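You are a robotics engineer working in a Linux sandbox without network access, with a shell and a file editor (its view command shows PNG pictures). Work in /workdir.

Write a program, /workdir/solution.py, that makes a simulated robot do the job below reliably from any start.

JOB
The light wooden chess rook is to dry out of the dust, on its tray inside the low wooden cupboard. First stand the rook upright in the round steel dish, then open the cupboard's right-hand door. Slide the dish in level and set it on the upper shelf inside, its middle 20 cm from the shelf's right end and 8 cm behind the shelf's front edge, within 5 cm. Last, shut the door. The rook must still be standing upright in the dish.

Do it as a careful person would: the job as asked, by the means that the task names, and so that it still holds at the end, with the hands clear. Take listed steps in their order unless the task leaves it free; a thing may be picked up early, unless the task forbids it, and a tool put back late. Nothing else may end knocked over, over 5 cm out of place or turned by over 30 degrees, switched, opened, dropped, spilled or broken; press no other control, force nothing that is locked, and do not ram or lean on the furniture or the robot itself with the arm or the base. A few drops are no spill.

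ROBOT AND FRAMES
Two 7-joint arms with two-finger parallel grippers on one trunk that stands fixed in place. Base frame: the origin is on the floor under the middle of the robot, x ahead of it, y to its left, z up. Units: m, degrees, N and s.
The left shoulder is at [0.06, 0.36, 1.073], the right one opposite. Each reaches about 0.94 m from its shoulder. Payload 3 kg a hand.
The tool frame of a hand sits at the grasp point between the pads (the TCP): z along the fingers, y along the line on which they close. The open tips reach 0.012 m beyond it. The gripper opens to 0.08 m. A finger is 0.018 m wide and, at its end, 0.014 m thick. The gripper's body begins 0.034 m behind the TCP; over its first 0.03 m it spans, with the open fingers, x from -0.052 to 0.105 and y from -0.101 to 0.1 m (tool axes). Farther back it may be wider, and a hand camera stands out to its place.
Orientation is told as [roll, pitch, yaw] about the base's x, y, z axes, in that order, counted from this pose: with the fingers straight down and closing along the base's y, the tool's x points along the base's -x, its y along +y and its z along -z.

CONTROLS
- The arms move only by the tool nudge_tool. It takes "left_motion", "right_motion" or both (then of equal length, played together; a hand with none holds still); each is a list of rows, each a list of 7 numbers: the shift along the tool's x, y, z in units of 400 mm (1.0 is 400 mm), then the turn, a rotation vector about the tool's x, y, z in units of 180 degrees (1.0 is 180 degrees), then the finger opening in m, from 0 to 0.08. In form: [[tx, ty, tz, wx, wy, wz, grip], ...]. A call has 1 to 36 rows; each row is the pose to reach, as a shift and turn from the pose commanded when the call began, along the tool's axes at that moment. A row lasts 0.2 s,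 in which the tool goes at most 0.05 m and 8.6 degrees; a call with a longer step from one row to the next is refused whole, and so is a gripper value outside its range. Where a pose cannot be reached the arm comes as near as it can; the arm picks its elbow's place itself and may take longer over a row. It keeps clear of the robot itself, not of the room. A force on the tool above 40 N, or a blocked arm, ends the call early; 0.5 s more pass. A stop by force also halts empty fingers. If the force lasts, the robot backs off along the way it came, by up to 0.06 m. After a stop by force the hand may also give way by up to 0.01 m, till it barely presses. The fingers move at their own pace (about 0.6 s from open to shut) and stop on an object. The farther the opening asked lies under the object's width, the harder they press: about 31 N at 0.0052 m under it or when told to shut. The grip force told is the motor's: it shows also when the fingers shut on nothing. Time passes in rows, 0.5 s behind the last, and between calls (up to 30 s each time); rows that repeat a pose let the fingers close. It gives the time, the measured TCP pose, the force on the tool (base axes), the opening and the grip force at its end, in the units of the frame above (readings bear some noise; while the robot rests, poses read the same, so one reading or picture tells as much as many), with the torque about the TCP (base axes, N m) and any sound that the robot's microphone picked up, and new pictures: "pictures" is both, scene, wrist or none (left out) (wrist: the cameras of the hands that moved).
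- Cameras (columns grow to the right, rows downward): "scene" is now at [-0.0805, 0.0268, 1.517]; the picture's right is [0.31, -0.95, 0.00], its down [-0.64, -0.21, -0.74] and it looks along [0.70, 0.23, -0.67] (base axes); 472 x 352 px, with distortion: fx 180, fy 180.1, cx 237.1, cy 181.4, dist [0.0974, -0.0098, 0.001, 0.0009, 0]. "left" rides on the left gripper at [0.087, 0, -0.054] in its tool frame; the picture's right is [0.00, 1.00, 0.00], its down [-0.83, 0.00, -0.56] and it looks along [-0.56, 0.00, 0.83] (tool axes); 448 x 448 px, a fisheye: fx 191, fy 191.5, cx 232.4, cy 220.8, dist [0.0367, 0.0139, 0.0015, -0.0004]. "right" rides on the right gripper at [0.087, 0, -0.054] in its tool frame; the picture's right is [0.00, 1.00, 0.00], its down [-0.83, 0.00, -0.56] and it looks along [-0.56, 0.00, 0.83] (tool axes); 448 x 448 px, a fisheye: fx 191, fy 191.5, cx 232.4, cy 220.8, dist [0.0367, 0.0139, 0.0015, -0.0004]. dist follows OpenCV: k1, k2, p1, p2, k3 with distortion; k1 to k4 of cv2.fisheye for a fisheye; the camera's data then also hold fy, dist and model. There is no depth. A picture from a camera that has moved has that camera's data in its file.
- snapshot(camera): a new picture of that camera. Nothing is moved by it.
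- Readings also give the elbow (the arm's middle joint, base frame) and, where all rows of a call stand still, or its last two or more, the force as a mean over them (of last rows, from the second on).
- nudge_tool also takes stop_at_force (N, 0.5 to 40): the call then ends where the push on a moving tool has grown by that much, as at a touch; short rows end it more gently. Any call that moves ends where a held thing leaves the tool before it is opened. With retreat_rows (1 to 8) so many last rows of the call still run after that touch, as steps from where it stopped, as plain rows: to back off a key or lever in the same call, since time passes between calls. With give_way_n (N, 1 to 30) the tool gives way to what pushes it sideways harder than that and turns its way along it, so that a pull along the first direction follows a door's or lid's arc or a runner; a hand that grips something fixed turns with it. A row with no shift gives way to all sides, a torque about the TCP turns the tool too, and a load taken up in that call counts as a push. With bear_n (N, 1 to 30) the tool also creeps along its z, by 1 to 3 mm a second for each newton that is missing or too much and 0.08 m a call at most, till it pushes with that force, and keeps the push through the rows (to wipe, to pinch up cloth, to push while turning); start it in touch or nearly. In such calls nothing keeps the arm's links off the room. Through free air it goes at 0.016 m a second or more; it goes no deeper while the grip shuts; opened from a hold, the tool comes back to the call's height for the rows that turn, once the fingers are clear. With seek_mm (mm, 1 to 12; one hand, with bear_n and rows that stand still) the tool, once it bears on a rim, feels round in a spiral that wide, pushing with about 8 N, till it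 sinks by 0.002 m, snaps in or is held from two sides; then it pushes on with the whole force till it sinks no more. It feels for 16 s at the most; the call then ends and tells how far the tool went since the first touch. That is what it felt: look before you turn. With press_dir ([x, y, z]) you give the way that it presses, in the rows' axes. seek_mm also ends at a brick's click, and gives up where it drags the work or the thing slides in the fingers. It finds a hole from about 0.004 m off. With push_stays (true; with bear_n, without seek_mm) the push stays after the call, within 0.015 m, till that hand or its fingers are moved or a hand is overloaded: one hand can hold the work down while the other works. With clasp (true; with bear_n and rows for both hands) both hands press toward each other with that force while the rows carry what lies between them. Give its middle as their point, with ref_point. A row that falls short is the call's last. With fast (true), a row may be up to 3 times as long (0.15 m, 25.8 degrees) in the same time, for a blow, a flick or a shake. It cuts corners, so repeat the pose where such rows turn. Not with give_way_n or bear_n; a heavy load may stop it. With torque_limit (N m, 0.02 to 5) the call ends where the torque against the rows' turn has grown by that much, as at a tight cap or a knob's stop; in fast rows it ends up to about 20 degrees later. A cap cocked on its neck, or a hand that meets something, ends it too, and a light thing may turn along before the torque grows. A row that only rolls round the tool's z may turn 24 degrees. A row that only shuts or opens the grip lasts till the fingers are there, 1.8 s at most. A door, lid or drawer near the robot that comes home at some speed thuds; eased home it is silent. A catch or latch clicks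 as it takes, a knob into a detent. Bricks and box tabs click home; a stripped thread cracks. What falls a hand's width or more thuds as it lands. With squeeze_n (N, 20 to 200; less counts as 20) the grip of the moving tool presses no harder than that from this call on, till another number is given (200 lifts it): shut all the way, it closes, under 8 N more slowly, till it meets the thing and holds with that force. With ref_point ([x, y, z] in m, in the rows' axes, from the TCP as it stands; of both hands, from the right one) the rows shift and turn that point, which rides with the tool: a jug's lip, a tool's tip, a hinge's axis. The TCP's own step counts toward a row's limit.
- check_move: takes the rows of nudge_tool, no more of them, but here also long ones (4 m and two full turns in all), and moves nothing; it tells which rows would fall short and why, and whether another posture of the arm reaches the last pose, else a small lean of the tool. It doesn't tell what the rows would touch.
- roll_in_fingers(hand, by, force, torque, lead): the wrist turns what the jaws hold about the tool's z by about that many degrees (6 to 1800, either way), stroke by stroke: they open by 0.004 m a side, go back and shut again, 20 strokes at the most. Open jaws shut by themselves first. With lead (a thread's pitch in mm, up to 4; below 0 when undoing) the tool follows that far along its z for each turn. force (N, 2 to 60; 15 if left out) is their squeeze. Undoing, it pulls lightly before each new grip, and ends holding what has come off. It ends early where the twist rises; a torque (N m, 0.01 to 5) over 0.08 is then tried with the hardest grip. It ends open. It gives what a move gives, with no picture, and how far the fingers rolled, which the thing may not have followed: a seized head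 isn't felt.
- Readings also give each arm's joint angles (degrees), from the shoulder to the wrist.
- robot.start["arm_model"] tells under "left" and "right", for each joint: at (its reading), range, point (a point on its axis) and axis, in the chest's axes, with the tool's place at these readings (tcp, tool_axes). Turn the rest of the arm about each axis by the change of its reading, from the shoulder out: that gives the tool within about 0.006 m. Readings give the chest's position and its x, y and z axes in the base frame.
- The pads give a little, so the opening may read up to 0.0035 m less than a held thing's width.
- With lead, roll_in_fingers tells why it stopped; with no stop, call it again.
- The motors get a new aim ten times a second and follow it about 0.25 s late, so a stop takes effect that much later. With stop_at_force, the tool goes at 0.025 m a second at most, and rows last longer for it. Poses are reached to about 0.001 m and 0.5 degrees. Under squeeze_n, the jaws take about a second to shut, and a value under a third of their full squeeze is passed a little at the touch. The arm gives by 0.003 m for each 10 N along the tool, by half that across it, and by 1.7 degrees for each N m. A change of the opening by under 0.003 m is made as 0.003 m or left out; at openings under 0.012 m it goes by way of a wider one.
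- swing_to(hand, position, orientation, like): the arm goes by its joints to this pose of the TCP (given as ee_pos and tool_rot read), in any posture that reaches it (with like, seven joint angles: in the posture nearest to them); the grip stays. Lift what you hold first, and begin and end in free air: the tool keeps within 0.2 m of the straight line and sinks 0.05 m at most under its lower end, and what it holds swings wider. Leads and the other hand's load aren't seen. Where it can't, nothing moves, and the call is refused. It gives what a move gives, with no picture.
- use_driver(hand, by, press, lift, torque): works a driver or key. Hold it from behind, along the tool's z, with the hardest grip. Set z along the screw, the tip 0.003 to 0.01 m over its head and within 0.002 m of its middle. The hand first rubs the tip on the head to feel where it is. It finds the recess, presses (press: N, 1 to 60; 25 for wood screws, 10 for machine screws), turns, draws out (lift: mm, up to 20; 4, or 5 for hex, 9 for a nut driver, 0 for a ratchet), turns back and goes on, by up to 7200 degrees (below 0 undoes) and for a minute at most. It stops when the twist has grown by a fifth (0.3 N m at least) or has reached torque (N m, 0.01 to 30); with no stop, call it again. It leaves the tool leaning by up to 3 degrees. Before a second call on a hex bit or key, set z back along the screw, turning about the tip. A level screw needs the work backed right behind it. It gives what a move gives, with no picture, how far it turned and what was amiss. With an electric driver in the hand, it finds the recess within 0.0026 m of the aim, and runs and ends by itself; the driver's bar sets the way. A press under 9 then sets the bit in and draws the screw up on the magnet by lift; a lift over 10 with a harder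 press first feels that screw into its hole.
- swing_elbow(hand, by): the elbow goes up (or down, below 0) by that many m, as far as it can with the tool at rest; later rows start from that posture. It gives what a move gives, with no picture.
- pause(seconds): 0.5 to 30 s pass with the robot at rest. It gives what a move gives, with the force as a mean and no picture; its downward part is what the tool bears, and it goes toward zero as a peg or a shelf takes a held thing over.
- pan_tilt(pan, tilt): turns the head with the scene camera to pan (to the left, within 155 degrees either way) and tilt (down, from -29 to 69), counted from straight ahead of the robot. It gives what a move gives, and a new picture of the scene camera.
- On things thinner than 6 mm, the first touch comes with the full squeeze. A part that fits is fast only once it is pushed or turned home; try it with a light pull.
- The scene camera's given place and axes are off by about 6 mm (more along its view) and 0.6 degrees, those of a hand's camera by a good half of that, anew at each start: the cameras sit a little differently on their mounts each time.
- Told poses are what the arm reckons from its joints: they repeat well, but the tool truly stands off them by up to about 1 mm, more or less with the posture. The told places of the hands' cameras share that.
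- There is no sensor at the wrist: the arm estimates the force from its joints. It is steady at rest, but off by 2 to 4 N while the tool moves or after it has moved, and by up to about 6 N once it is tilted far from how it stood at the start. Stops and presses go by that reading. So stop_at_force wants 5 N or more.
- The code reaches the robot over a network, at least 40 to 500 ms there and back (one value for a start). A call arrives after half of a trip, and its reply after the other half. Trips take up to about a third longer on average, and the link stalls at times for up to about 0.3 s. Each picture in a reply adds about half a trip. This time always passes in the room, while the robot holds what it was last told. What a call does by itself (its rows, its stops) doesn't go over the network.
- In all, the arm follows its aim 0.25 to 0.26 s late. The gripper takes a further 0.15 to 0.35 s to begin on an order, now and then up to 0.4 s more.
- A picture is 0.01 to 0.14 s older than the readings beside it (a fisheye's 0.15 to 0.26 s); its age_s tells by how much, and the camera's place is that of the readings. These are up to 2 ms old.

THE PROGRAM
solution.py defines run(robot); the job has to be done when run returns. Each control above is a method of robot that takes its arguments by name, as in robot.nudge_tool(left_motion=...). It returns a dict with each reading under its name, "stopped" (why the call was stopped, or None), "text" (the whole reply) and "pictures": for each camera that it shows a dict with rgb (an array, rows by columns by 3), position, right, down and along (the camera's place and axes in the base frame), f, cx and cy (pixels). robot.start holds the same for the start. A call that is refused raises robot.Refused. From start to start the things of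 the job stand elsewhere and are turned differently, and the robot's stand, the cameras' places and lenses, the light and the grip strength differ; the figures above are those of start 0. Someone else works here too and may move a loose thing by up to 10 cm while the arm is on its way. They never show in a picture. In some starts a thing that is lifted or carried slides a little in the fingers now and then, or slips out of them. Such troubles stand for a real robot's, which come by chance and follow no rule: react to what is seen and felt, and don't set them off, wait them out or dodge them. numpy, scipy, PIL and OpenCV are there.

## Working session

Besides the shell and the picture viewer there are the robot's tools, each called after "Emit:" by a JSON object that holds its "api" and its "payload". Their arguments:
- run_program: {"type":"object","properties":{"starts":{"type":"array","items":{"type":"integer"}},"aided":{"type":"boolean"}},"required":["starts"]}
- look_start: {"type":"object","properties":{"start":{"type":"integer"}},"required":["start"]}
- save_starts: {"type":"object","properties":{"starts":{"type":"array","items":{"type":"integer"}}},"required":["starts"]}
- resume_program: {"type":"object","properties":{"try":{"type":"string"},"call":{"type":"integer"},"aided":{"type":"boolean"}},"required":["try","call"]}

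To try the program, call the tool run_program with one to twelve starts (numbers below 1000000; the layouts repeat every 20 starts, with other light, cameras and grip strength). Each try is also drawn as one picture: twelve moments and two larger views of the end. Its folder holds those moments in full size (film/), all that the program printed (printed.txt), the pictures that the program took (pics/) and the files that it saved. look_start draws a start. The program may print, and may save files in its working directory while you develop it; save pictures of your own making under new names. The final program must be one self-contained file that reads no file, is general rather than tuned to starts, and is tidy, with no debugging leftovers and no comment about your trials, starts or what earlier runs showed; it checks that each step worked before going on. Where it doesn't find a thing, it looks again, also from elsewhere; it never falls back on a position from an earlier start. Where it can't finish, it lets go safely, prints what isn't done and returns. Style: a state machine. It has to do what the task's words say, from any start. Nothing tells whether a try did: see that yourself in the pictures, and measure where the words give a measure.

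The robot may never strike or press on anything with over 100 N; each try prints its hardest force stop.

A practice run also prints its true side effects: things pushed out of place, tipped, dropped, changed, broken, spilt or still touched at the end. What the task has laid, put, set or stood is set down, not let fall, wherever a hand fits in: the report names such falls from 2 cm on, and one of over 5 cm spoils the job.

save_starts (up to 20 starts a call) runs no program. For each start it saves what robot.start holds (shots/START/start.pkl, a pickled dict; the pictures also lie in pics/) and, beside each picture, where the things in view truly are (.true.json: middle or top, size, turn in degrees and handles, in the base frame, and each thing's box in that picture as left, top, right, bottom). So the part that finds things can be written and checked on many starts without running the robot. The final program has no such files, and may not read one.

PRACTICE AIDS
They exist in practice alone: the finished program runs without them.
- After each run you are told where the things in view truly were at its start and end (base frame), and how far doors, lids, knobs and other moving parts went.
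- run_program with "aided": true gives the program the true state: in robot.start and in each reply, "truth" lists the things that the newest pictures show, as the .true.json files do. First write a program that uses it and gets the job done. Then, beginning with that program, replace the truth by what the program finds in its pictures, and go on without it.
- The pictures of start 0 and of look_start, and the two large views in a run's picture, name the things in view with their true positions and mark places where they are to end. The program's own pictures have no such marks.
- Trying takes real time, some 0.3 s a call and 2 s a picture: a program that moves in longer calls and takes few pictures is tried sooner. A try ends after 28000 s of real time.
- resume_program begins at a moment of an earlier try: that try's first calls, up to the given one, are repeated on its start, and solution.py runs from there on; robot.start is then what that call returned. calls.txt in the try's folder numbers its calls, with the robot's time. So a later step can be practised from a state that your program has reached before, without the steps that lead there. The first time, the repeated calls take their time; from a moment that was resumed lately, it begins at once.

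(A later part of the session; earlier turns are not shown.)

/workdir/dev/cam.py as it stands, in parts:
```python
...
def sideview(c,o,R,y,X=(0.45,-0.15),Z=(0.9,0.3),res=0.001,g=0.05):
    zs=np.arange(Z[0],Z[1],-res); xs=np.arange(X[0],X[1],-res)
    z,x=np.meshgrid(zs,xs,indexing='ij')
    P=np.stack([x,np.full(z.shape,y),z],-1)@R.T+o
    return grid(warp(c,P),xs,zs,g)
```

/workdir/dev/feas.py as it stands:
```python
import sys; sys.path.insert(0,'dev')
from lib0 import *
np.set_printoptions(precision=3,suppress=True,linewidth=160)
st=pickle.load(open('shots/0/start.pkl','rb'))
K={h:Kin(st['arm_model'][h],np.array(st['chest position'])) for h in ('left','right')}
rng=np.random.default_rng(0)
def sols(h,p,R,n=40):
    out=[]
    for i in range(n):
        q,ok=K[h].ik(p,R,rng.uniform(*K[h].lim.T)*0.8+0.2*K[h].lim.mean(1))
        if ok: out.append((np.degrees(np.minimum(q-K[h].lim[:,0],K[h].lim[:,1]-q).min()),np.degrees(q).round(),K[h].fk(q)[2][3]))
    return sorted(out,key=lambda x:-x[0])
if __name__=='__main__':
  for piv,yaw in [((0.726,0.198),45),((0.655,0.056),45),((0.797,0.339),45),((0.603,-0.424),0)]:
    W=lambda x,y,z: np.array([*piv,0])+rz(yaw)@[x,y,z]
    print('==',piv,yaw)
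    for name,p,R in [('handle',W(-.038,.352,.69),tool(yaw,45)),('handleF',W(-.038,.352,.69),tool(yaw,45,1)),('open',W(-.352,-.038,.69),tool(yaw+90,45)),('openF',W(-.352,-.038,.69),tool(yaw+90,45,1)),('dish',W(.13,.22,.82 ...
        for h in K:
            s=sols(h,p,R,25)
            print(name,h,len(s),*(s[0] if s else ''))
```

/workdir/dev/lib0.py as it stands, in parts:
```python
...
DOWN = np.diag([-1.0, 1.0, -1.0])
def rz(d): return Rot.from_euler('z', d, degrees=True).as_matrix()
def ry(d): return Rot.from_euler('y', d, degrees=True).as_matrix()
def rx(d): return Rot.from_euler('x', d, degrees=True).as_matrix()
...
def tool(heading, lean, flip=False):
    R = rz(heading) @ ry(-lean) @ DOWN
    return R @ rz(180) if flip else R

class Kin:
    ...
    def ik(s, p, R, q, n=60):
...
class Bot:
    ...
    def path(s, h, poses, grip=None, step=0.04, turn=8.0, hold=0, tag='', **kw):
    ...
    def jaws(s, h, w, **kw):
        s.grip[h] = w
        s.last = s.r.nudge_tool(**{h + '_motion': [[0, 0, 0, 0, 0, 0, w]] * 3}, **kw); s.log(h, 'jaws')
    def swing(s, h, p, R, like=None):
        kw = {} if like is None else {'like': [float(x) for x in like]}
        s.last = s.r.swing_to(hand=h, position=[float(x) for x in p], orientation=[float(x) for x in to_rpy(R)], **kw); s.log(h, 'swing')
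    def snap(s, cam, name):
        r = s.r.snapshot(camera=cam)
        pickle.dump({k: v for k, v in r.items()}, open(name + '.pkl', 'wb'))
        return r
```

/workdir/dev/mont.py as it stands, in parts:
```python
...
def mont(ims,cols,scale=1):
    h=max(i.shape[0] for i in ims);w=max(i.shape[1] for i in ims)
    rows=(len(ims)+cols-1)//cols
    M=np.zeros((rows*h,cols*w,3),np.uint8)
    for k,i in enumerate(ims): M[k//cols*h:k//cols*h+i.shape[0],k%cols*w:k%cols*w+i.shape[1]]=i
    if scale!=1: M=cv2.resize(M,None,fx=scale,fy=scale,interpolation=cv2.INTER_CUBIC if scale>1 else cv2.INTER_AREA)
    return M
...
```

View /workdir/dev/m1.png

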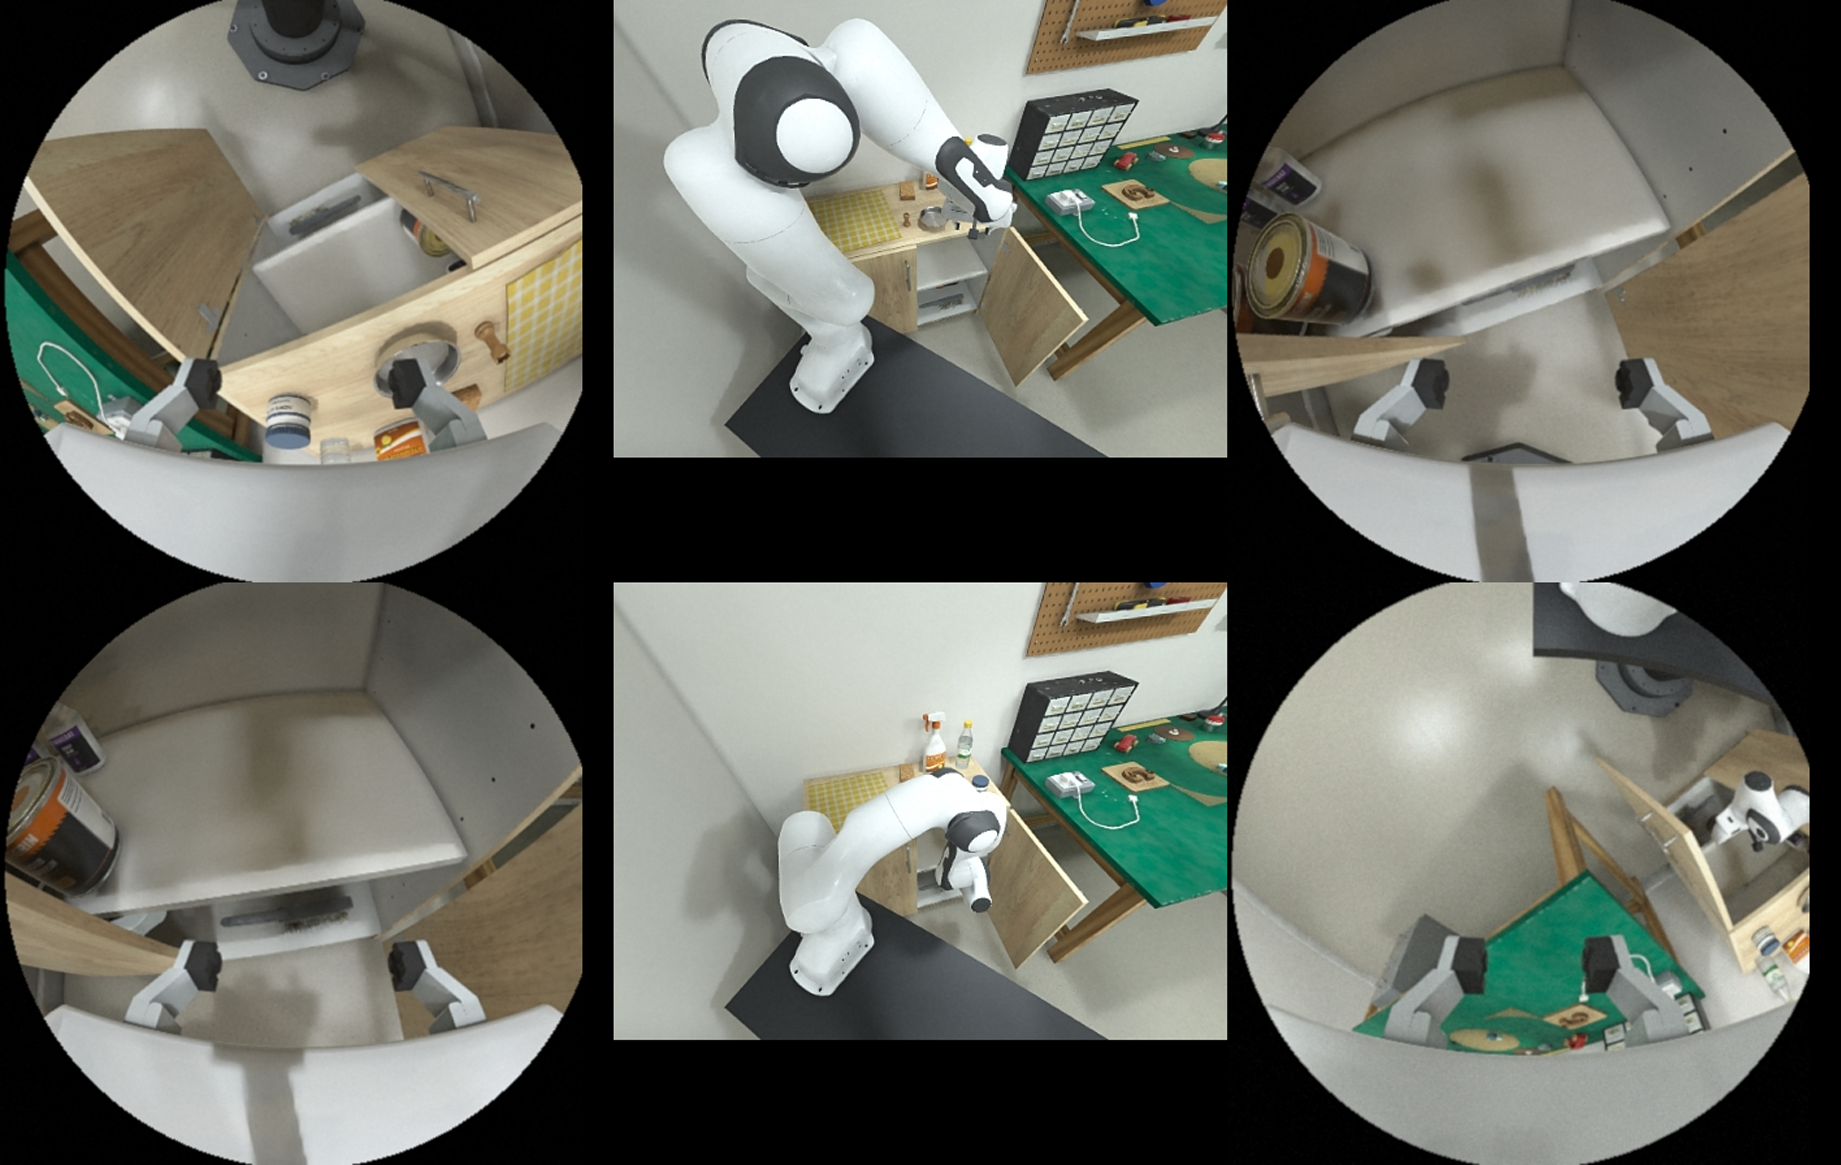

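```bash
cd /workdir
python3 - <<'E'
import sys; sys.path.insert(0,'dev')
from feas import *
o=np.array([.726,.056,0]);yaw=45
W = lambda x, y, z, a=0: o + rz(yaw + a) @ [x, y, z]
q=np.radians([52.1, 60.3, 3.6, 90.5, -28.6, -0.4, 22.1])
for a in range(0,91,2):
    q,ok=K['right'].ik(W(-.038, .352, .725, a), tool(yaw + 15 + a * 0.55, 30),q)
    if a in(10,30,60,90): print(a,np.degrees(q).round(1),ok)
q=np.radians([37.4, 4.2, -13.4, 146.1, -95.2, 31.7, -44.3])
for z in np.linspace(.9,.62,15): q,ok=K['left'].ik(W(-0.05, 0.25, z), tool(yaw - 20, 45, True),q)
print(np.degrees(q).round(1))
E
cat > dev/e3.py <<'E'

def run(robot):
    b = Bot(robot)
    b.path('left', [(np.array([0.45, 0.17, 1.1]), tool(0, 0))])
    b.jaws('left', 0.03)
    Rr = rz(90) @ ry(-56) @ DOWN
    cam = np.array([0.45, -0.13, 1.15])
    b.swing('right', cam - Rr @ [0.087, 0, -0.054], Rr)
    b.snap('right', 'c0')
    b.path('left', [(np.array([0.45, 0.08, 1.1]), tool(-90, 0))])
    b.snap('right', 'c1')
    print(robot.check_move(left_motion=[[0,0,0.2,0,0,0,0.03],[-2,0,0.2,0,0,0,0.03]]))
    print(robot.check_move(left_motion=[[0,0,0.2,0,0,0,0.03]]))
E
cat dev/lib0.py dev/e3.py > solution.py
```

```text
10 [ 51.7  54.    1.6 105.  -32.8  -9.9  20.5] True
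30 [ 48.6  46.3  -3.6 126.5 -42.4 -25.7  13.7] True
60 [ 22.7  44.1  -4.8 135.3 -76.3 -33.    3. ] True
90 [ -14.9   59.    21.    95.6 -164.   -33.    55.6] False
[  35.1   52.6   -7.2  121.7 -121.9   37.    -2.8]
```

Emit:
{"api": "run_program", "payload": {"starts": [8], "aided": true}}

```text
start 8: the program ran to its end; ended at 16 s after 8 calls; force stops 0; side effects: none; picture: runs/006_start8/film.png
truly, at the start (base frame, m): chess rook middle [0.605, 0.737, 0.828], turned -106.0 degrees; parts dish top [0.732, 0.632, 0.814], turned 64.0 degrees; right paint cupboard door middle [0.662, 0.486, 0.441], turned to 0.0 degrees (shut 0.0, open 108.0); steel parts dish middle [0.732, 0.632, 0.817], turned 64.0 degrees
truly, at the end (base frame, m): chess rook middle [0.605, 0.737, 0.828], turned -106.0 degrees; parts dish top [0.732, 0.632, 0.814], turned 64.0 degrees; right paint cupboard door middle [0.662, 0.486, 0.441], turned to 0.0 degrees (shut 0.0, open 108.0); steel parts dish middle [0.732, 0.632, 0.817], turned 64.0 degrees; top paint cupboard shelf top [0.668, 0.775, 0.449], turned -45.0 degrees
truly, parts that move: right paint cupboard door turns from 0 (shut) to 108 (open) degrees: 0 at the start, 0 to 0 on the way, 0 at the end
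 t 3.5 [0.4505, 0.172, 1.0993] [-0.9, 0.5, 0.4] F [1.6, 11.0, -0.2] T [-0.72, 0.26, -0.04] w 0.0799 0.1 q [32.0, -21.1, -6.1, 136.5, -1.3, 64.5, 27.3] None []
jaws t 5.7 [0.4504, 0.1715, 1.0994] [-1.1, 0.3, 0.3] F [1.7, 11.1, -0.6] T [-0.68, 0.23, 0.1] w 0.0303 0.2 q [32.0, -21.3, -6.1, 136.8, -1.2, 64.1, 27.1] None []
swing t 10.2 [0.4503, -0.0365, 1.1915] [-0.2, -55.9, 90.0] F [0.7, 2.8, -1.6] T [-0.17, 0.15, 0.3] w 0.0799 0.0 q [54.3, -24.7, -22.6, 137.3, 54.8, 46.1, -91.8] None []
 t 14.3 [0.4508, 0.0803, 1.1002] [0.1, 0.2, -90.3] F [0.5, 1.7, -1.3] T [-0.19, 0.2, -0.08] w 0.0303 0.1 q [45.6, -12.9, -9.3, 128.4, -2.5, 64.4, -52.7] None []
{'stopped': None, 'text': 'left hand would fall short: row 2 (row 2: the arm would meet the other arm; short by 0.724 m and 0.0 degrees; no clear posture reaches the last pose from here)', 'left hand would fall short': 'row 2 (row 2: the arm would meet the other arm; short by 0.724 m and 0.0 degrees; no clear posture reaches the last pose from here)', 'truth': [{'name': 'chess rook', 'centre': [0.605, 0.737, 0.828], 'size': [0.031, 0.031, 0.056], 'yaw': -106.0, 'tilt': 0, 'foot_top_z': [0.8, 0.856]}, {'name': 'parts dish', 'top': [0.732, 0.632, 0.814], 'size': [0.075, 0.075], 'yaw': 64.0}, {'name': 'right paint cupboard door', 'centre': [0.662, 0.486, 0.441], 'handles': [[0.521, 0.561, 0.67]], 'moves': 'turns', 'axis': [0.0, 0.0, 1.0], 'pivot': [0.796, 0.339, 0.44], 'now': 0.0, 'shut_open': [0.0, 108.0]}, {'name': 'steel parts dish', 'centre': [0.732, 0.632, 0.817], 'size': [0.12, 0.117, 0.034], 'yaw': 64.0, 'tilt': 0, 'foot_top_z': [0.8, 0.834]}], 'pictures': {}}
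{'stopped': None, 'text': 'every row is in reach', 'every row is in reach': '', 'truth': [{'name': 'chess rook', 'centre': [0.605, 0.737, 0.828], 'size': [0.031, 0.031, 0.056], 'yaw': -106.0, 'tilt': 0, 'foot_top_z': [0.8, 0.856]}, {'name': 'parts dish', 'top': [0.732, 0.632, 0.814], 'size': [0.075, 0.075], 'yaw': 64.0}, {'name': 'right paint cupboard door', 'centre': [0.662, 0.486, 0.441], 'handles': [[0.521, 0.561, 0.67]], 'moves': 'turns', 'axis': [0.0, 0.0, 1.0], 'pivot': [0.796, 0.339, 0.44], 'now': 0.0, 'shut_open': [0.0, 108.0]}, {'name': 'steel parts dish', 'centre': [0.732, 0.632, 0.817], 'size': [0.12, 0.117, 0.034], 'yaw': 64.0, 'tilt': 0, 'foot_top_z': [0.8, 0.834]}], 'pictures': {}}
```

```bash
cd /workdir; python3 - <<'E'
import sys; sys.path.insert(0,'dev')
from cam import *; from mont import mont; from lib0 import *
P=lambda n:pickle.load(open(f'runs/006_start8/{n}.pkl','rb'))
L=lambda n:list(P(n)['pictures'].values())[0]
ims=[sideview(L('c0'),np.array([0.45,0.17,1.1]),np.eye(3),0,X=(0.2,-0.2),Z=(0.33,-0.03),res=0.0007,g=0.02),
sideview(L('c0'),np.array([0.45,0.17,1.1]),np.eye(3),-0.09,X=(0.2,-0.2),Z=(0.33,-0.03),res=0.0007,g=0.02),
sideview(L('c1'),np.array([0.4508,0.0803,1.1]),np.eye(3),0,X=(0.2,-0.2),Z=(0.33,-0.03),res=0.0007,g=0.02)]
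cv2.imwrite('dev/m1.png',mont(ims,3))
E
```

```text
(no output)
```

View /workdir/dev/m1.png

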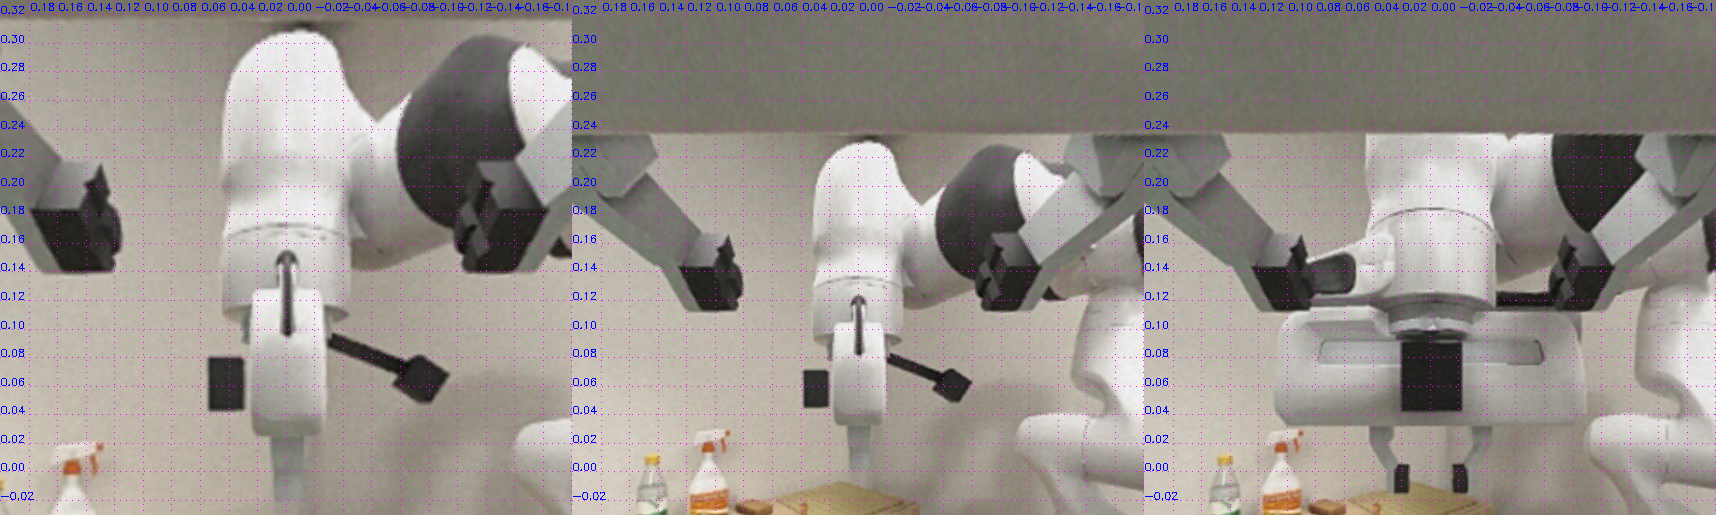

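```bash
cd /workdir
cat > dev/e4.py <<'E'

def truth_frame(T):
    d = T['right paint cupboard door']; p = np.array(d['pivot']); h = np.array(d['handles'][0]) - p
    yaw = np.round((np.degrees(np.arctan2(h[1], h[0])) - 96.2 - d['now']) / 45) * 45
    return np.array([p[0], p[1], 0]), yaw

def run(robot):
    b = Bot(robot)
    T = {t['name']: t for t in robot.start['truth']}
    o, yaw = truth_frame(T)
    W = lambda x, y, z, a=0: o + rz(yaw + a) @ [x, y, z]
    h = 'left'
    def see(n):
        for t in b.snap(h, n)['truth']: T[t['name']] = t
        print(n, [(T[k]['centre'], T[k]['yaw'], T[k]['tilt'], T[k]['foot_top_z']) for k in ('chess rook', 'steel parts dish')])
        return np.array(T['chess rook']['centre']), np.array(T['steel parts dish']['centre'])
    b.log = lambda h, tag: print('   ', tag, b.last[h + '_ee_pos'], b.last[h + '_force'], b.last[h + '_width'], b.last[h + '_finger_force'], b.last['stopped'], [x for x in b.last['text'].split('\n') if not x.startswith(('left', 'right', 'chest', 'head', 'time'))]) if tag or b.last['stopped'] else 0
    b.path('right', [(np.array([0.45, -0.4, 1.15]), tool(0, 0))])
    R = tool(yaw - 25, 35, True)
    b.swing(h, W(0.05, 0.35, 0.95), R, like=[20, 23, -6, 140, -98, 40, -32])
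    rook, dish = see('d0')
    for i in range(2):
        b.path(h, [(np.r_[rook[:2], 0.90], R)]); rook, dish = see('d1')
    b.path(h, [(np.r_[rook[:2], 0.848] - 0.003 * R[:, 2], R)], step=0.015, grip=0.06)
    b.jaws(h, 0, squeeze_n=25); see('d2')
    b.path(h, [(np.r_[rook[:2], 0.895], R)], step=0.015); rook, dish = see('d3')
    for i in range(2):
        spot = dish + rz(yaw - 25) @ [0.02, 0, 0]
        b.path(h, [(np.r_[spot[:2], 0.895], R)], step=0.02); rook, dish = see('d4')
    b.path(h, [(np.r_[spot[:2], 0.86], R)], step=0.01)
    b.path(h, [(np.r_[spot[:2], 0.845], R)], step=0.001, stop_at_force=6, tag='touch'); see('d5')
    b.jaws(h, 0.05)
    b.path(h, [(np.r_[spot[:2], 0.895], R)], step=0.015); rook, dish = see('d6')
    for roll, z, lean in [(0, 0.824, 40), (7, 0.824, 40), (4, 0.828, 30)]:
        H = rz(yaw - 25)
        R = H @ rx(roll) @ tool(0, lean, True)
        for i in range(2):
            g = dish + H @ [0, -0.056, 0]; g[2] = z
            b.path(h, [(np.r_[g[:2], 0.87], R)], grip=0.03); rook, dish = see('d7')
        print('---', roll, z, lean)
        b.path(h, [(g, R)], step=0.01, tag='down'); see('d8')
        b.jaws(h, 0, squeeze_n=200); see('d9')
        b.path(h, [(g + [0, 0, 0.03], R)], step=0.01, tag='lift'); see('d10')
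        b.path(h, [(g + [0, 0, 0.01], R)], step=0.01)
        b.path(h, [(g - [0, 0, 0.005], R)], step=0.001, stop_at_force=6, tag='touch')
        b.jaws(h, 0.03); rook, dish = see('d11')
E
cat dev/lib0.py dev/e4.py > solution.py
```

```text
(no output)
```

Emit:
{"api": "run_program", "payload": {"starts": [2,5,0], "aided": true}}

```text
start 2: the program ran to its end; ended at 78 s after 64 calls; force stops 3, the hardest at 51 N; side effects: rook tipped; picture: runs/007_start2/film.png
truly, at the start (base frame, m): chess rook middle [0.528, 0.433, 0.828], turned -157.0 degrees; parts dish top [0.594, 0.344, 0.814], turned 134.0 degrees; right paint cupboard door middle [0.591, 0.203, 0.441], turned to 0.0 degrees (shut 0.0, open 108.0); steel parts dish middle [0.594, 0.344, 0.817], turned 134.0 degrees; spray bottle trigger middle [0.776, 0.474, 1.025], turned to -0.0 degrees (shut 0.0, open 20.0); duster middle [0.444, 0.637, 0.803], its own corners [[0.218, 0.624, 0.803], [0.456, 0.412, 0.803], [0.668, 0.651, 0.804], [0.431, 0.861, 0.806]], 100% lying open; sanding block middle [0.707, 0.537, 0.815], turned 35.0 degrees; spray bottle middle [0.806, 0.453, 0.935], turned -35.0 degrees; lid middle [0.75, 0.212, 0.863], turned -30.0 degrees; white paint pot middle [0.75, 0.212, 0.833], turned -30.0 degrees; lid middle [0.898, 0.346, 1.01], turned -45.0 degrees
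truly, at the end (base frame, m): chess rook middle [0.717, 0.338, 0.814], turned 169.0 degrees; parts dish top [0.609, 0.324, 0.814], turned 124.0 degrees; right paint cupboard door middle [0.591, 0.203, 0.441], turned to 0.0 degrees (shut 0.0, open 108.0); steel parts dish middle [0.609, 0.324, 0.817], turned 124.0 degrees; white paint pot middle [0.75, 0.212, 0.833], turned -30.0 degrees; lid middle [0.75, 0.212, 0.863], turned -30.0 degrees; spray bottle middle [0.806, 0.453, 0.935], turned -35.0 degrees; sanding block middle [0.707, 0.537, 0.815], turned 35.0 degrees; water bottle middle [0.898, 0.346, 0.906], turned -45.0 degrees; lid middle [0.898, 0.346, 1.01], turned -45.0 degrees; duster middle [0.444, 0.637, 0.803], its own corners [[0.218, 0.624, 0.803], [0.456, 0.412, 0.803], [0.668, 0.651, 0.804], [0.431, 0.861, 0.806]], 100% lying open
truly, parts that move: right paint cupboard door turns from 0 (shut) to 108 (open) degrees: 0 at the start, 0 to 0 on the way, 0 at the end; spray bottle trigger turns from 0 (shut) to 20 (open) degrees: -0 at the start, -0 to -0 on the way, -0 at the end
sured one']
d9 [([0.717, 0.338, 0.814], 169.0, 93, [0.791, 0.837]), ([0.599, 0.339, 0.818], 130.0, 1, [0.799, 0.836])]
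    lift [0.6185, 0.2863, 0.8511] [-2.4, -0.3, -2.0] 0.0042 38.7 None ['stops so far: 3, the hardest at 51 N']
d10 [([0.717, 0.338, 0.814], 169.0, 93, [0.791, 0.837]), ([0.604, 0.333, 0.825], 129.0, 15, [0.788, 0.862])]
    touch [0.6184, 0.285, 0.8351] [-2.1, -3.3, 10.9] 0.0053 37.8 stopped in row 9 (left hand): the force on the tool changed by as much as was asked; the commanded pose now lies on the row's line, as far along as the tool got ['stops so far: 3, the hardest at 51 N', "stopped in row 9 (left hand): the force on the tool changed by as much as was asked; the commanded pose now lies on the row's line, as far along as the tool got"]
    jaws [0.618, 0.2858, 0.8368] [-2.4, -0.4, 2.0] 0.0297 0.0 None ['stops so far: 3, the hardest at 51 N']
d11 [([0.717, 0.338, 0.814], 169.0, 93, [0.791, 0.837]), ([0.603, 0.334, 0.817], 128.0, 0, [0.8, 0.834])]
d7 [([0.717, 0.338, 0.814], 169.0, 93, [0.791, 0.837]), ([0.603, 0.334, 0.817], 128.0, 0, [0.8, 0.834])]
d7 [([0.717, 0.338, 0.814], 169.0, 93, [0.791, 0.837]), ([0.603, 0.334, 0.817], 128.0, 0, [0.8, 0.834])]
--- 4 0.828 30
    down [0.6219, 0.282, 0.8281] [-3.6, -0.1, 2.9] 0.0297 0.1 None ['stops so far: 3, the hardest at 51 N']
d8 [([0.717, 0.338, 0.814], 169.0, 93, [0.791, 0.837]), ([0.603, 0.334, 0.817], 128.0, 0, [0.8, 0.834])]
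    jaws [0.6212, 0.2816, 0.8297] [-2.3, -0.9, 9.1] 0.008 38.1 None ['stops so far: 3, the hardest at 51 N']
d9 [([0.717, 0.338, 0.814], 169.0, 93, [0.791, 0.837]), ([0.603, 0.332, 0.817], 128.0, 1, [0.8, 0.835])]
    lift [0.6227, 0.2821, 0.8549] [-3.0, -0.1, -1.2] 0.0035 37.9 None ['stops so far: 3, the hardest at 51 N']
d10 [([0.717, 0.338, 0.814], 169.0, 93, [0.791, 0.837]), ([0.608, 0.328, 0.827], 127.0, 18, [0.787, 0.866])]
    touch [0.6232, 0.2779, 0.8425] [-4.8, 3.0, 7.5] 0.0042 37.7 stopped in row 8 (left hand): the force on the tool changed by as much as was asked; the commanded pose now lies on the row's line, as far along as the tool got ['stops so far: 3, the hardest at 51 N', "stopped in row 8 (left hand): the force on the tool changed by as much as was asked; the commanded pose now lies on the row's line, as far along as the tool got"]
    jaws [0.6228, 0.2783, 0.8439] [-2.3, 0.1, 0.4] 0.0297 0.0 None ['stops so far: 3, the hardest at 51 N']
d11 [([0.717, 0.338, 0.814], 169.0, 93, [0.791, 0.837]), ([0.609, 0.324, 0.817], 124.0, 0, [0.8, 0.834])]

start 5: the program ran to its end; ended at 79 s after 64 calls; force stops 3, the hardest at 59 N; side effects: none; picture: runs/007_start5/film.png
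truly, at the start (base frame, m): chess rook middle [0.535, 0.494, 0.828], turned -158.0 degrees; parts dish top [0.612, 0.425, 0.814], turned -135.0 degrees; right paint cupboard door middle [0.591, 0.274, 0.441], turned to 0.0 degrees (shut 0.0, open 108.0); steel parts dish middle [0.612, 0.425, 0.817], turned -135.0 degrees; spray bottle trigger middle [0.776, 0.544, 1.025], turned to -0.0 degrees (shut 0.0, open 20.0); duster middle [0.444, 0.708, 0.803], its own corners [[0.218, 0.695, 0.803], [0.456, 0.483, 0.803], [0.668, 0.722, 0.804], [0.431, 0.932, 0.806]], 100% lying open; lid middle [0.75, 0.283, 0.863], turned -30.0 degrees; white paint pot middle [0.75, 0.283, 0.833], turned -30.0 degrees; sanding block middle [0.707, 0.608, 0.815], turned 35.0 degrees; spray bottle middle [0.806, 0.523, 0.935], turned -35.0 degrees
truly, at the end (base frame, m): chess rook middle [0.609, 0.455, 0.842], turned 111.0 degrees; parts dish top [0.613, 0.424, 0.814], turned -135.0 degrees; right paint cupboard door middle [0.591, 0.274, 0.441], turned to 0.0 degrees (shut 0.0, open 108.0); steel parts dish middle [0.613, 0.424, 0.817], turned -135.0 degrees; white paint pot middle [0.75, 0.283, 0.833], turned -30.0 degrees; lid middle [0.75, 0.283, 0.863], turned -30.0 degrees; spray bottle middle [0.806, 0.523, 0.935], turned -35.0 degrees; sanding block middle [0.707, 0.608, 0.815], turned 35.0 degrees; water bottle middle [0.898, 0.417, 0.906], turned -45.0 degrees; lid middle [0.898, 0.417, 1.01], turned -45.0 degrees; duster middle [0.444, 0.708, 0.803], its own corners [[0.218, 0.695, 0.803], [0.456, 0.483, 0.803], [0.668, 0.722, 0.804], [0.431, 0.932, 0.806]], 100% lying open
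truly, parts that move: right paint cupboard door turns from 0 (shut) to 108 (open) degrees: 0 at the start, 0 to 0 on the way, 0 at the end; spray bottle trigger turns from 0 (shut) to 20 (open) degrees: -0 at the start, -0 to -0 on the way, -0 at the end
, the hardest at 59 N']
d9 [([0.639, 0.414, 0.842], -174.0, 0, [0.814, 0.87]), ([0.609, 0.429, 0.817], -134.0, 0, [0.8, 0.834])]
    lift [0.6281, 0.3775, 0.848] [0.5, -1.2, -2.7] 0.0038 24.8 None ['stops so far: 3, the hardest at 59 N']
d10 [([0.613, 0.465, 0.841], 108.0, 14, [0.81, 0.873]), ([0.612, 0.426, 0.825], -138.0, 14, [0.789, 0.86])]
    touch [0.6288, 0.3763, 0.8305] [1.7, -0.2, 5.8] 0.0065 24.7 stopped in row 14 (left hand): the force on the tool changed by as much as was asked; the commanded pose now lies on the row's line, as far along as the tool got ['stops so far: 3, the hardest at 59 N', "stopped in row 14 (left hand): the force on the tool changed by as much as was asked; the commanded pose now lies on the row's line, as far along as the tool got"]
    jaws [0.6295, 0.3764, 0.8305] [1.1, 1.0, -0.4] 0.0296 0.1 None ['stops so far: 3, the hardest at 59 N']
d11 [([0.613, 0.458, 0.842], 108.0, 0, [0.814, 0.87]), ([0.612, 0.427, 0.817], -135.0, 0, [0.8, 0.834])]
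d7 [([0.613, 0.458, 0.842], 108.0, 0, [0.814, 0.87]), ([0.612, 0.427, 0.817], -135.0, 0, [0.8, 0.834])]
d7 [([0.613, 0.458, 0.842], 108.0, 0, [0.814, 0.87]), ([0.612, 0.427, 0.817], -135.0, 0, [0.8, 0.834])]
--- 4 0.828 30
    down [0.6312, 0.374, 0.8285] [0.4, 0.0, 0.9] 0.0296 0.0 None ['stops so far: 3, the hardest at 59 N']
d8 [([0.613, 0.458, 0.842], 108.0, 0, [0.814, 0.87]), ([0.612, 0.427, 0.817], -135.0, 0, [0.8, 0.834])]
    jaws [0.6312, 0.3749, 0.8298] [0.9, 1.1, 3.6] 0.0078 25.3 None ['stops so far: 3, the hardest at 59 N']
d9 [([0.613, 0.456, 0.842], 109.0, 1, [0.814, 0.87]), ([0.612, 0.425, 0.817], -134.0, 1, [0.799, 0.835])]
    lift [0.6305, 0.3743, 0.8558] [-0.3, 1.4, -1.5] 0.0032 24.5 None ['stops so far: 3, the hardest at 59 N']
d10 [([0.609, 0.46, 0.84], 109.0, 19, [0.808, 0.871]), ([0.615, 0.42, 0.827], -137.0, 19, [0.785, 0.868])]
    touch [0.6314, 0.3743, 0.8316] [0.1, -2.6, 4.9] 0.0074 25.5 stopped in row 17 (left hand): the force on the tool changed by as much as was asked; the commanded pose now lies on the row's line, as far along as the tool got ['stops so far: 3, the hardest at 59 N', "stopped in row 17 (left hand): the force on the tool changed by as much as was asked; the commanded pose now lies on the row's line, as far along as the tool got"]
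    jaws [0.6316, 0.3748, 0.8308] [1.4, -0.9, 0.5] 0.0296 0.1 None ['stops so far: 3, the hardest at 59 N']
d11 [([0.609, 0.455, 0.842], 111.0, 0, [0.814, 0.87]), ([0.613, 0.424, 0.817], -135.0, 0, [0.8, 0.834])]

start 0: the program ran to its end; ended at 71 s after 64 calls; force stops 2, the hardest at 40 N; side effects: rook tipped; picture: runs/007_start0/film.png
truly, at the start (base frame, m): chess rook middle [0.564, 0.606, 0.828], turned 65.0 degrees; parts dish top [0.629, 0.496, 0.814], turned -12.0 degrees; right paint cupboard door middle [0.591, 0.345, 0.441], turned to 0.0 degrees (shut 0.0, open 108.0); steel parts dish middle [0.629, 0.496, 0.817], turned -12.0 degrees; duster middle [0.444, 0.779, 0.803], its own corners [[0.218, 0.765, 0.803], [0.456, 0.554, 0.803], [0.668, 0.793, 0.804], [0.431, 1.003, 0.806]], 100% lying open; spray bottle trigger middle [0.776, 0.615, 1.025], turned to -0.0 degrees (shut 0.0, open 20.0); sanding block middle [0.707, 0.679, 0.815], turned 35.0 degrees; motor lead middle [0.853, -0.106, 0.811]; motor lead plug middle [0.931, 0.049, 0.852], turned -45.0 degrees; lid middle [0.75, 0.354, 0.863], turned -30.0 degrees; spray bottle middle [0.806, 0.594, 0.935], turned -35.0 degrees
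truly, at the end (base frame, m): chess rook middle [0.574, 0.594, 0.814], turned 113.0 degrees; parts dish top [0.638, 0.475, 0.814], turned -7.0 degrees; right paint cupboard door middle [0.591, 0.345, 0.441], turned to 0.0 degrees (shut 0.0, open 108.0); steel parts dish middle [0.638, 0.475, 0.817], turned -7.0 degrees; white paint pot middle [0.75, 0.354, 0.833], turned -30.0 degrees; lid middle [0.75, 0.354, 0.863], turned -30.0 degrees; spray bottle middle [0.806, 0.594, 0.935], turned -35.0 degrees; water bottle middle [0.898, 0.488, 0.906], turned -45.0 degrees; sanding block middle [0.707, 0.679, 0.815], turned 35.0 degrees; lid middle [0.898, 0.488, 1.01], turned -45.0 degrees; duster middle [0.444, 0.779, 0.803], its own corners [[0.218, 0.765, 0.803], [0.456, 0.554, 0.803], [0.668, 0.793, 0.804], [0.431, 1.003, 0.806]], 100% lying open
truly, parts that move: right paint cupboard door turns from 0 (shut) to 108 (open) degrees: 0 at the start, 0 to 0 on the way, 0 at the end; spray bottle trigger turns from 0 (shut) to 20 (open) degrees: -0 at the start, -0 to -0 on the way, -0 at the end
se is now the measured one']
d9 [([0.574, 0.594, 0.814], 113.0, 93, [0.795, 0.833]), ([0.629, 0.488, 0.817], -7.0, 0, [0.8, 0.834])]
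    lift [0.6496, 0.4367, 0.8519] [2.2, 0.0, -2.2] 0.0036 30.4 None ['stops so far: 2, the hardest at 40 N']
d10 [([0.574, 0.594, 0.814], 113.0, 93, [0.795, 0.833]), ([0.633, 0.484, 0.825], -8.0, 15, [0.789, 0.862])]
    touch [0.6506, 0.4351, 0.8328] [0.5, 0.5, 5.0] 0.0057 30.9 stopped in row 11 (left hand): the force on the tool changed by as much as was asked; the commanded pose now lies on the row's line, as far along as the tool got ['stops so far: 2, the hardest at 40 N', "stopped in row 11 (left hand): the force on the tool changed by as much as was asked; the commanded pose now lies on the row's line, as far along as the tool got"]
    jaws [0.6506, 0.4351, 0.8328] [1.9, -0.4, 0.8] 0.0302 0.0 None ['stops so far: 2, the hardest at 40 N']
d11 [([0.574, 0.594, 0.814], 113.0, 93, [0.795, 0.833]), ([0.633, 0.485, 0.817], -7.0, 0, [0.8, 0.834])]
d7 [([0.574, 0.594, 0.814], 113.0, 93, [0.795, 0.833]), ([0.633, 0.485, 0.817], -7.0, 0, [0.8, 0.834])]
d7 [([0.574, 0.594, 0.814], 113.0, 93, [0.795, 0.833]), ([0.633, 0.485, 0.817], -7.0, 0, [0.8, 0.834])]
--- 4 0.828 30
    down [0.6519, 0.4321, 0.828] [0.2, 0.1, 4.4] 0.0302 0.3 None ['stops so far: 2, the hardest at 40 N']
d8 [([0.574, 0.594, 0.814], 113.0, 93, [0.795, 0.833]), ([0.633, 0.485, 0.817], -7.0, 0, [0.8, 0.834])]
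    jaws [0.6519, 0.4326, 0.8296] [0.4, 2.2, 6.2] 0.0075 31.2 None ['stops so far: 2, the hardest at 40 N']
d9 [([0.574, 0.594, 0.814], 113.0, 93, [0.795, 0.833]), ([0.633, 0.483, 0.817], -7.0, 1, [0.799, 0.835])]
    lift [0.6521, 0.4321, 0.8551] [0.4, 1.3, -2.9] 0.0034 30.7 None ['stops so far: 2, the hardest at 40 N']
d10 [([0.574, 0.594, 0.814], 113.0, 93, [0.795, 0.833]), ([0.636, 0.478, 0.827], -7.0, 18, [0.785, 0.868])]
    touch [0.6535, 0.4294, 0.8429] [-0.2, 1.9, 5.3] 0.0044 30.5 stopped in row 6 (left hand): the force on the tool changed by as much as was asked; the commanded pose now lies on the row's line, as far along as the tool got ['stops so far: 2, the hardest at 40 N', "stopped in row 6 (left hand): the force on the tool changed by as much as was asked; the commanded pose now lies on the row's line, as far along as the tool got"]
    jaws [0.6536, 0.4294, 0.8425] [0.6, 0.3, 0.5] 0.0298 0.2 None ['stops so far: 2, the hardest at 40 N']
d11 [([0.574, 0.594, 0.814], 113.0, 93, [0.795, 0.833]), ([0.638, 0.475, 0.817], -7.0, 0, [0.8, 0.834])]
```

```bash
cd /workdir; head -22 runs/007_start0/printed.txt | cut -c1-170
python3 - <<'E'
s=open('dev/e4.py').read()
s=s.replace("def run(robot):\n","def run(robot):\n    import sys; sys.stdout = open('log.txt', 'w', buffering=1)\n")
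s=s.replace("np.r_[spot[:2], 0.86]","np.r_[spot[:2], 0.868]").replace("np.r_[spot[:2], 0.845]","np.r_[spot[:2], 0.857]").replace("[0.02, 0, 0]","[0.012, 0, 0]").replace("0.895], R)], step=0.015); rook, dish = see('d6')","0.92], R)], step=0.015); rook, dish = see('d6')")
s=s.replace("R = tool(yaw - 25, 35, True)","R = tool(yaw - 25, 10)").replace("b.swing(h, W(0.05, 0.35, 0.95), R, like=[20, 23, -6, 140, -98, 40, -32])","b.path(h, [(W(0.1, 0.35, 0.98), R)])")
s=s.replace("[(0, 0.824, 40), (7, 0.824, 40), (4, 0.828, 30)]","[(22, 0.828, 0), (20, 0.830, 0), (24, 0.830, 15)]")
s=s.replace("R = H @ rx(roll) @ tool(0, lean, True)","R = H @ tool(0, roll) @ rz(90) @ ry(lean)").replace("[0, -0.056, 0]","[-0.055, 0, 0]").replace("(np.r_[g[:2], 0.87], R)","(g - 0.06 * R[:, 2], R)")
open('dev/e4.py','w').write(s)
E
cat dev/lib0.py dev/e4.py > solution.py
```

```text
    swing [0.5143, 0.4805, 0.9503] [0.4, 1.3, 1.5] 0.08 0.0 None []
d0 [([0.564, 0.606, 0.828], 65.0, 0, [0.8, 0.856]), ([0.629, 0.496, 0.817], -12.0, 0, [0.8, 0.834])]
d1 [([0.564, 0.606, 0.828], 65.0, 0, [0.8, 0.856]), ([0.629, 0.496, 0.817], -12.0, 0, [0.8, 0.834])]
d1 [([0.564, 0.606, 0.828], 65.0, 0, [0.8, 0.856]), ([0.629, 0.496, 0.817], -12.0, 0, [0.8, 0.834])]
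    jaws [0.5633, 0.6046, 0.8502] [-0.8, 0.5, 1.2] 0.0239 24.2 None []
d2 [([0.564, 0.605, 0.828], 65.0, 0, [0.8, 0.856]), ([0.629, 0.496, 0.817], -12.0, 0, [0.8, 0.834])]
d3 [([0.564, 0.605, 0.873], 66.0, 0, [0.845, 0.901]), ([0.629, 0.496, 0.817], -12.0, 0, [0.8, 0.834])]
d4 [([0.648, 0.503, 0.873], 65.0, 0, [0.845, 0.902]), ([0.629, 0.496, 0.817], -12.0, 0, [0.8, 0.834])]
d4 [([0.648, 0.502, 0.872], 65.0, 0, [0.844, 0.9]), ([0.629, 0.496, 0.817], -12.0, 0, [0.8, 0.834])]
    touch [0.649, 0.5038, 0.8639] [0.4, 0.2, 1.2] 0.0241 25.1 stopped in row 4 (left hand): the force on the tool changed by as much as was asked; the commanded pose now 
d5 [([0.65, 0.504, 0.842], 65.0, 0, [0.814, 0.87]), ([0.629, 0.496, 0.817], -12.0, 0, [0.8, 0.834])]
    jaws [0.6478, 0.5033, 0.8642] [1.7, 0.9, 1.4] 0.0501 0.1 None []
d6 [([0.648, 0.503, 0.842], 65.0, 0, [0.814, 0.87]), ([0.629, 0.496, 0.817], -12.0, 0, [0.8, 0.834])]
d7 [([0.663, 0.477, 0.842], 93.0, 9, [0.811, 0.873]), ([0.63, 0.494, 0.821], -12.0, 7, [0.794, 0.847])]
d7 [([0.664, 0.475, 0.842], 93.0, 10, [0.811, 0.873]), ([0.631, 0.493, 0.823], -12.0, 10, [0.791, 0.854])]
--- 0 0.824 40
    down [0.6483, 0.4414, 0.8291] [-0.5, -0.5, 2.0] 0.0303 0.2 stopped in row 5 (left hand): the force on the tool passed its limit at 40 N (the readings are from after t
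d8 [([0.654, 0.487, 0.842], 95.0, 0, [0.814, 0.87]), ([0.629, 0.496, 0.817], -12.0, 0, [0.8, 0.834])]
    jaws [0.6486, 0.4427, 0.8307] [1.9, 2.9, 5.0] 0.0096 30.8 None ['stops so far: 1, the hardest at 40 N']
d9 [([0.654, 0.485, 0.843], 97.0, 1, [0.814, 0.871]), ([0.629, 0.493, 0.818], -11.0, 1, [0.799, 0.836])]
    lift [0.6483, 0.4403, 0.8527] [0.1, 0.5, 0.9] 0.0055 30.6 None ['stops so far: 1, the hardest at 40 N']
d10 [([0.601, 0.571, 0.832], 104.0, 155, [0.799, 0.866]), ([0.632, 0.487, 0.826], -12.0, 16, [0.788, 0.864])]
```

Emit:
{"api": "run_program", "payload": {"starts": [5,0], "aided": true}}

```text
start 5: the program ran to its end; ended at 86 s after 64 calls; force stops 0; side effects: rook tipped; rook was dropped, not set down; chess rook was let fall 5 cm into its place; picture: runs/008_start5/film.png
truly, at the start (base frame, m): chess rook middle [0.535, 0.494, 0.828], turned -158.0 degrees; parts dish top [0.612, 0.425, 0.814], turned -135.0 degrees; right paint cupboard door middle [0.591, 0.274, 0.441], turned to 0.0 degrees (shut 0.0, open 108.0); steel parts dish middle [0.612, 0.425, 0.817], turned -135.0 degrees; spray bottle trigger middle [0.776, 0.544, 1.025], turned to -0.0 degrees (shut 0.0, open 20.0); duster middle [0.444, 0.708, 0.803], its own corners [[0.218, 0.695, 0.803], [0.456, 0.483, 0.803], [0.668, 0.722, 0.804], [0.431, 0.932, 0.806]], 100% lying open; lid middle [0.75, 0.283, 0.863], turned -30.0 degrees; white paint pot middle [0.75, 0.283, 0.833], turned -30.0 degrees; sanding block middle [0.707, 0.608, 0.815], turned 35.0 degrees; spray bottle middle [0.806, 0.523, 0.935], turned -35.0 degrees
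truly, at the end (base frame, m): chess rook middle [0.494, 0.47, 0.814], turned 5.0 degrees; parts dish top [0.615, 0.428, 0.814], turned -134.0 degrees; right paint cupboard door middle [0.591, 0.274, 0.441], turned to 0.0 degrees (shut 0.0, open 108.0); steel parts dish middle [0.615, 0.428, 0.817], turned -134.0 degrees; white paint pot middle [0.75, 0.283, 0.833], turned -30.0 degrees; lid middle [0.75, 0.283, 0.863], turned -30.0 degrees; sanding block middle [0.707, 0.608, 0.815], turned 35.0 degrees; spray bottle middle [0.806, 0.523, 0.935], turned -35.0 degrees; duster middle [0.444, 0.708, 0.803], its own corners [[0.218, 0.695, 0.803], [0.456, 0.483, 0.803], [0.668, 0.722, 0.804], [0.431, 0.932, 0.806]], 100% lying open; water bottle middle [0.898, 0.417, 0.906], turned -45.0 degrees; lid middle [0.898, 0.417, 1.01], turned -45.0 degrees
truly, parts that move: right paint cupboard door turns from 0 (shut) to 108 (open) degrees: 0 at the start, 0 to 0 on the way, 0 at the end; spray bottle trigger turns from 0 (shut) to 20 (open) degrees: -0 at the start, -0 to -0 on the way, -0 at the end

start 0: the program ran to its end; ended at 76 s after 64 calls; force stops 0; side effects: none; picture: runs/008_start0/film.png
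truly, at the start (base frame, m): chess rook middle [0.564, 0.606, 0.828], turned 65.0 degrees; parts dish top [0.629, 0.496, 0.814], turned -12.0 degrees; right paint cupboard door middle [0.591, 0.345, 0.441], turned to 0.0 degrees (shut 0.0, open 108.0); steel parts dish middle [0.629, 0.496, 0.817], turned -12.0 degrees; duster middle [0.444, 0.779, 0.803], its own corners [[0.218, 0.765, 0.803], [0.456, 0.554, 0.803], [0.668, 0.793, 0.804], [0.431, 1.003, 0.806]], 100% lying open; spray bottle trigger middle [0.776, 0.615, 1.025], turned to -0.0 degrees (shut 0.0, open 20.0); sanding block middle [0.707, 0.679, 0.815], turned 35.0 degrees; motor lead middle [0.853, -0.106, 0.811]; motor lead plug middle [0.931, 0.049, 0.852], turned -45.0 degrees; lid middle [0.75, 0.354, 0.863], turned -30.0 degrees; spray bottle middle [0.806, 0.594, 0.935], turned -35.0 degrees
truly, at the end (base frame, m): chess rook middle [0.564, 0.604, 0.828], turned 65.0 degrees; parts dish top [0.635, 0.491, 0.814], turned -19.0 degrees; right paint cupboard door middle [0.591, 0.345, 0.441], turned to 0.0 degrees (shut 0.0, open 108.0); steel parts dish middle [0.635, 0.491, 0.817], turned -19.0 degrees; white paint pot middle [0.75, 0.354, 0.833], turned -30.0 degrees; lid middle [0.75, 0.354, 0.863], turned -30.0 degrees; sanding block middle [0.707, 0.679, 0.815], turned 35.0 degrees; spray bottle middle [0.806, 0.594, 0.935], turned -35.0 degrees; water bottle middle [0.898, 0.488, 0.906], turned -45.0 degrees; duster middle [0.444, 0.779, 0.803], its own corners [[0.218, 0.765, 0.803], [0.456, 0.554, 0.803], [0.668, 0.793, 0.804], [0.431, 1.003, 0.806]], 100% lying open; lid middle [0.898, 0.488, 1.01], turned -45.0 degrees
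truly, parts that move: right paint cupboard door turns from 0 (shut) to 108 (open) degrees: 0 at the start, 0 to 0 on the way, 0 at the end; spray bottle trigger turns from 0 (shut) to 20 (open) degrees: -0 at the start, -0 to -0 on the way, -0 at the end
```

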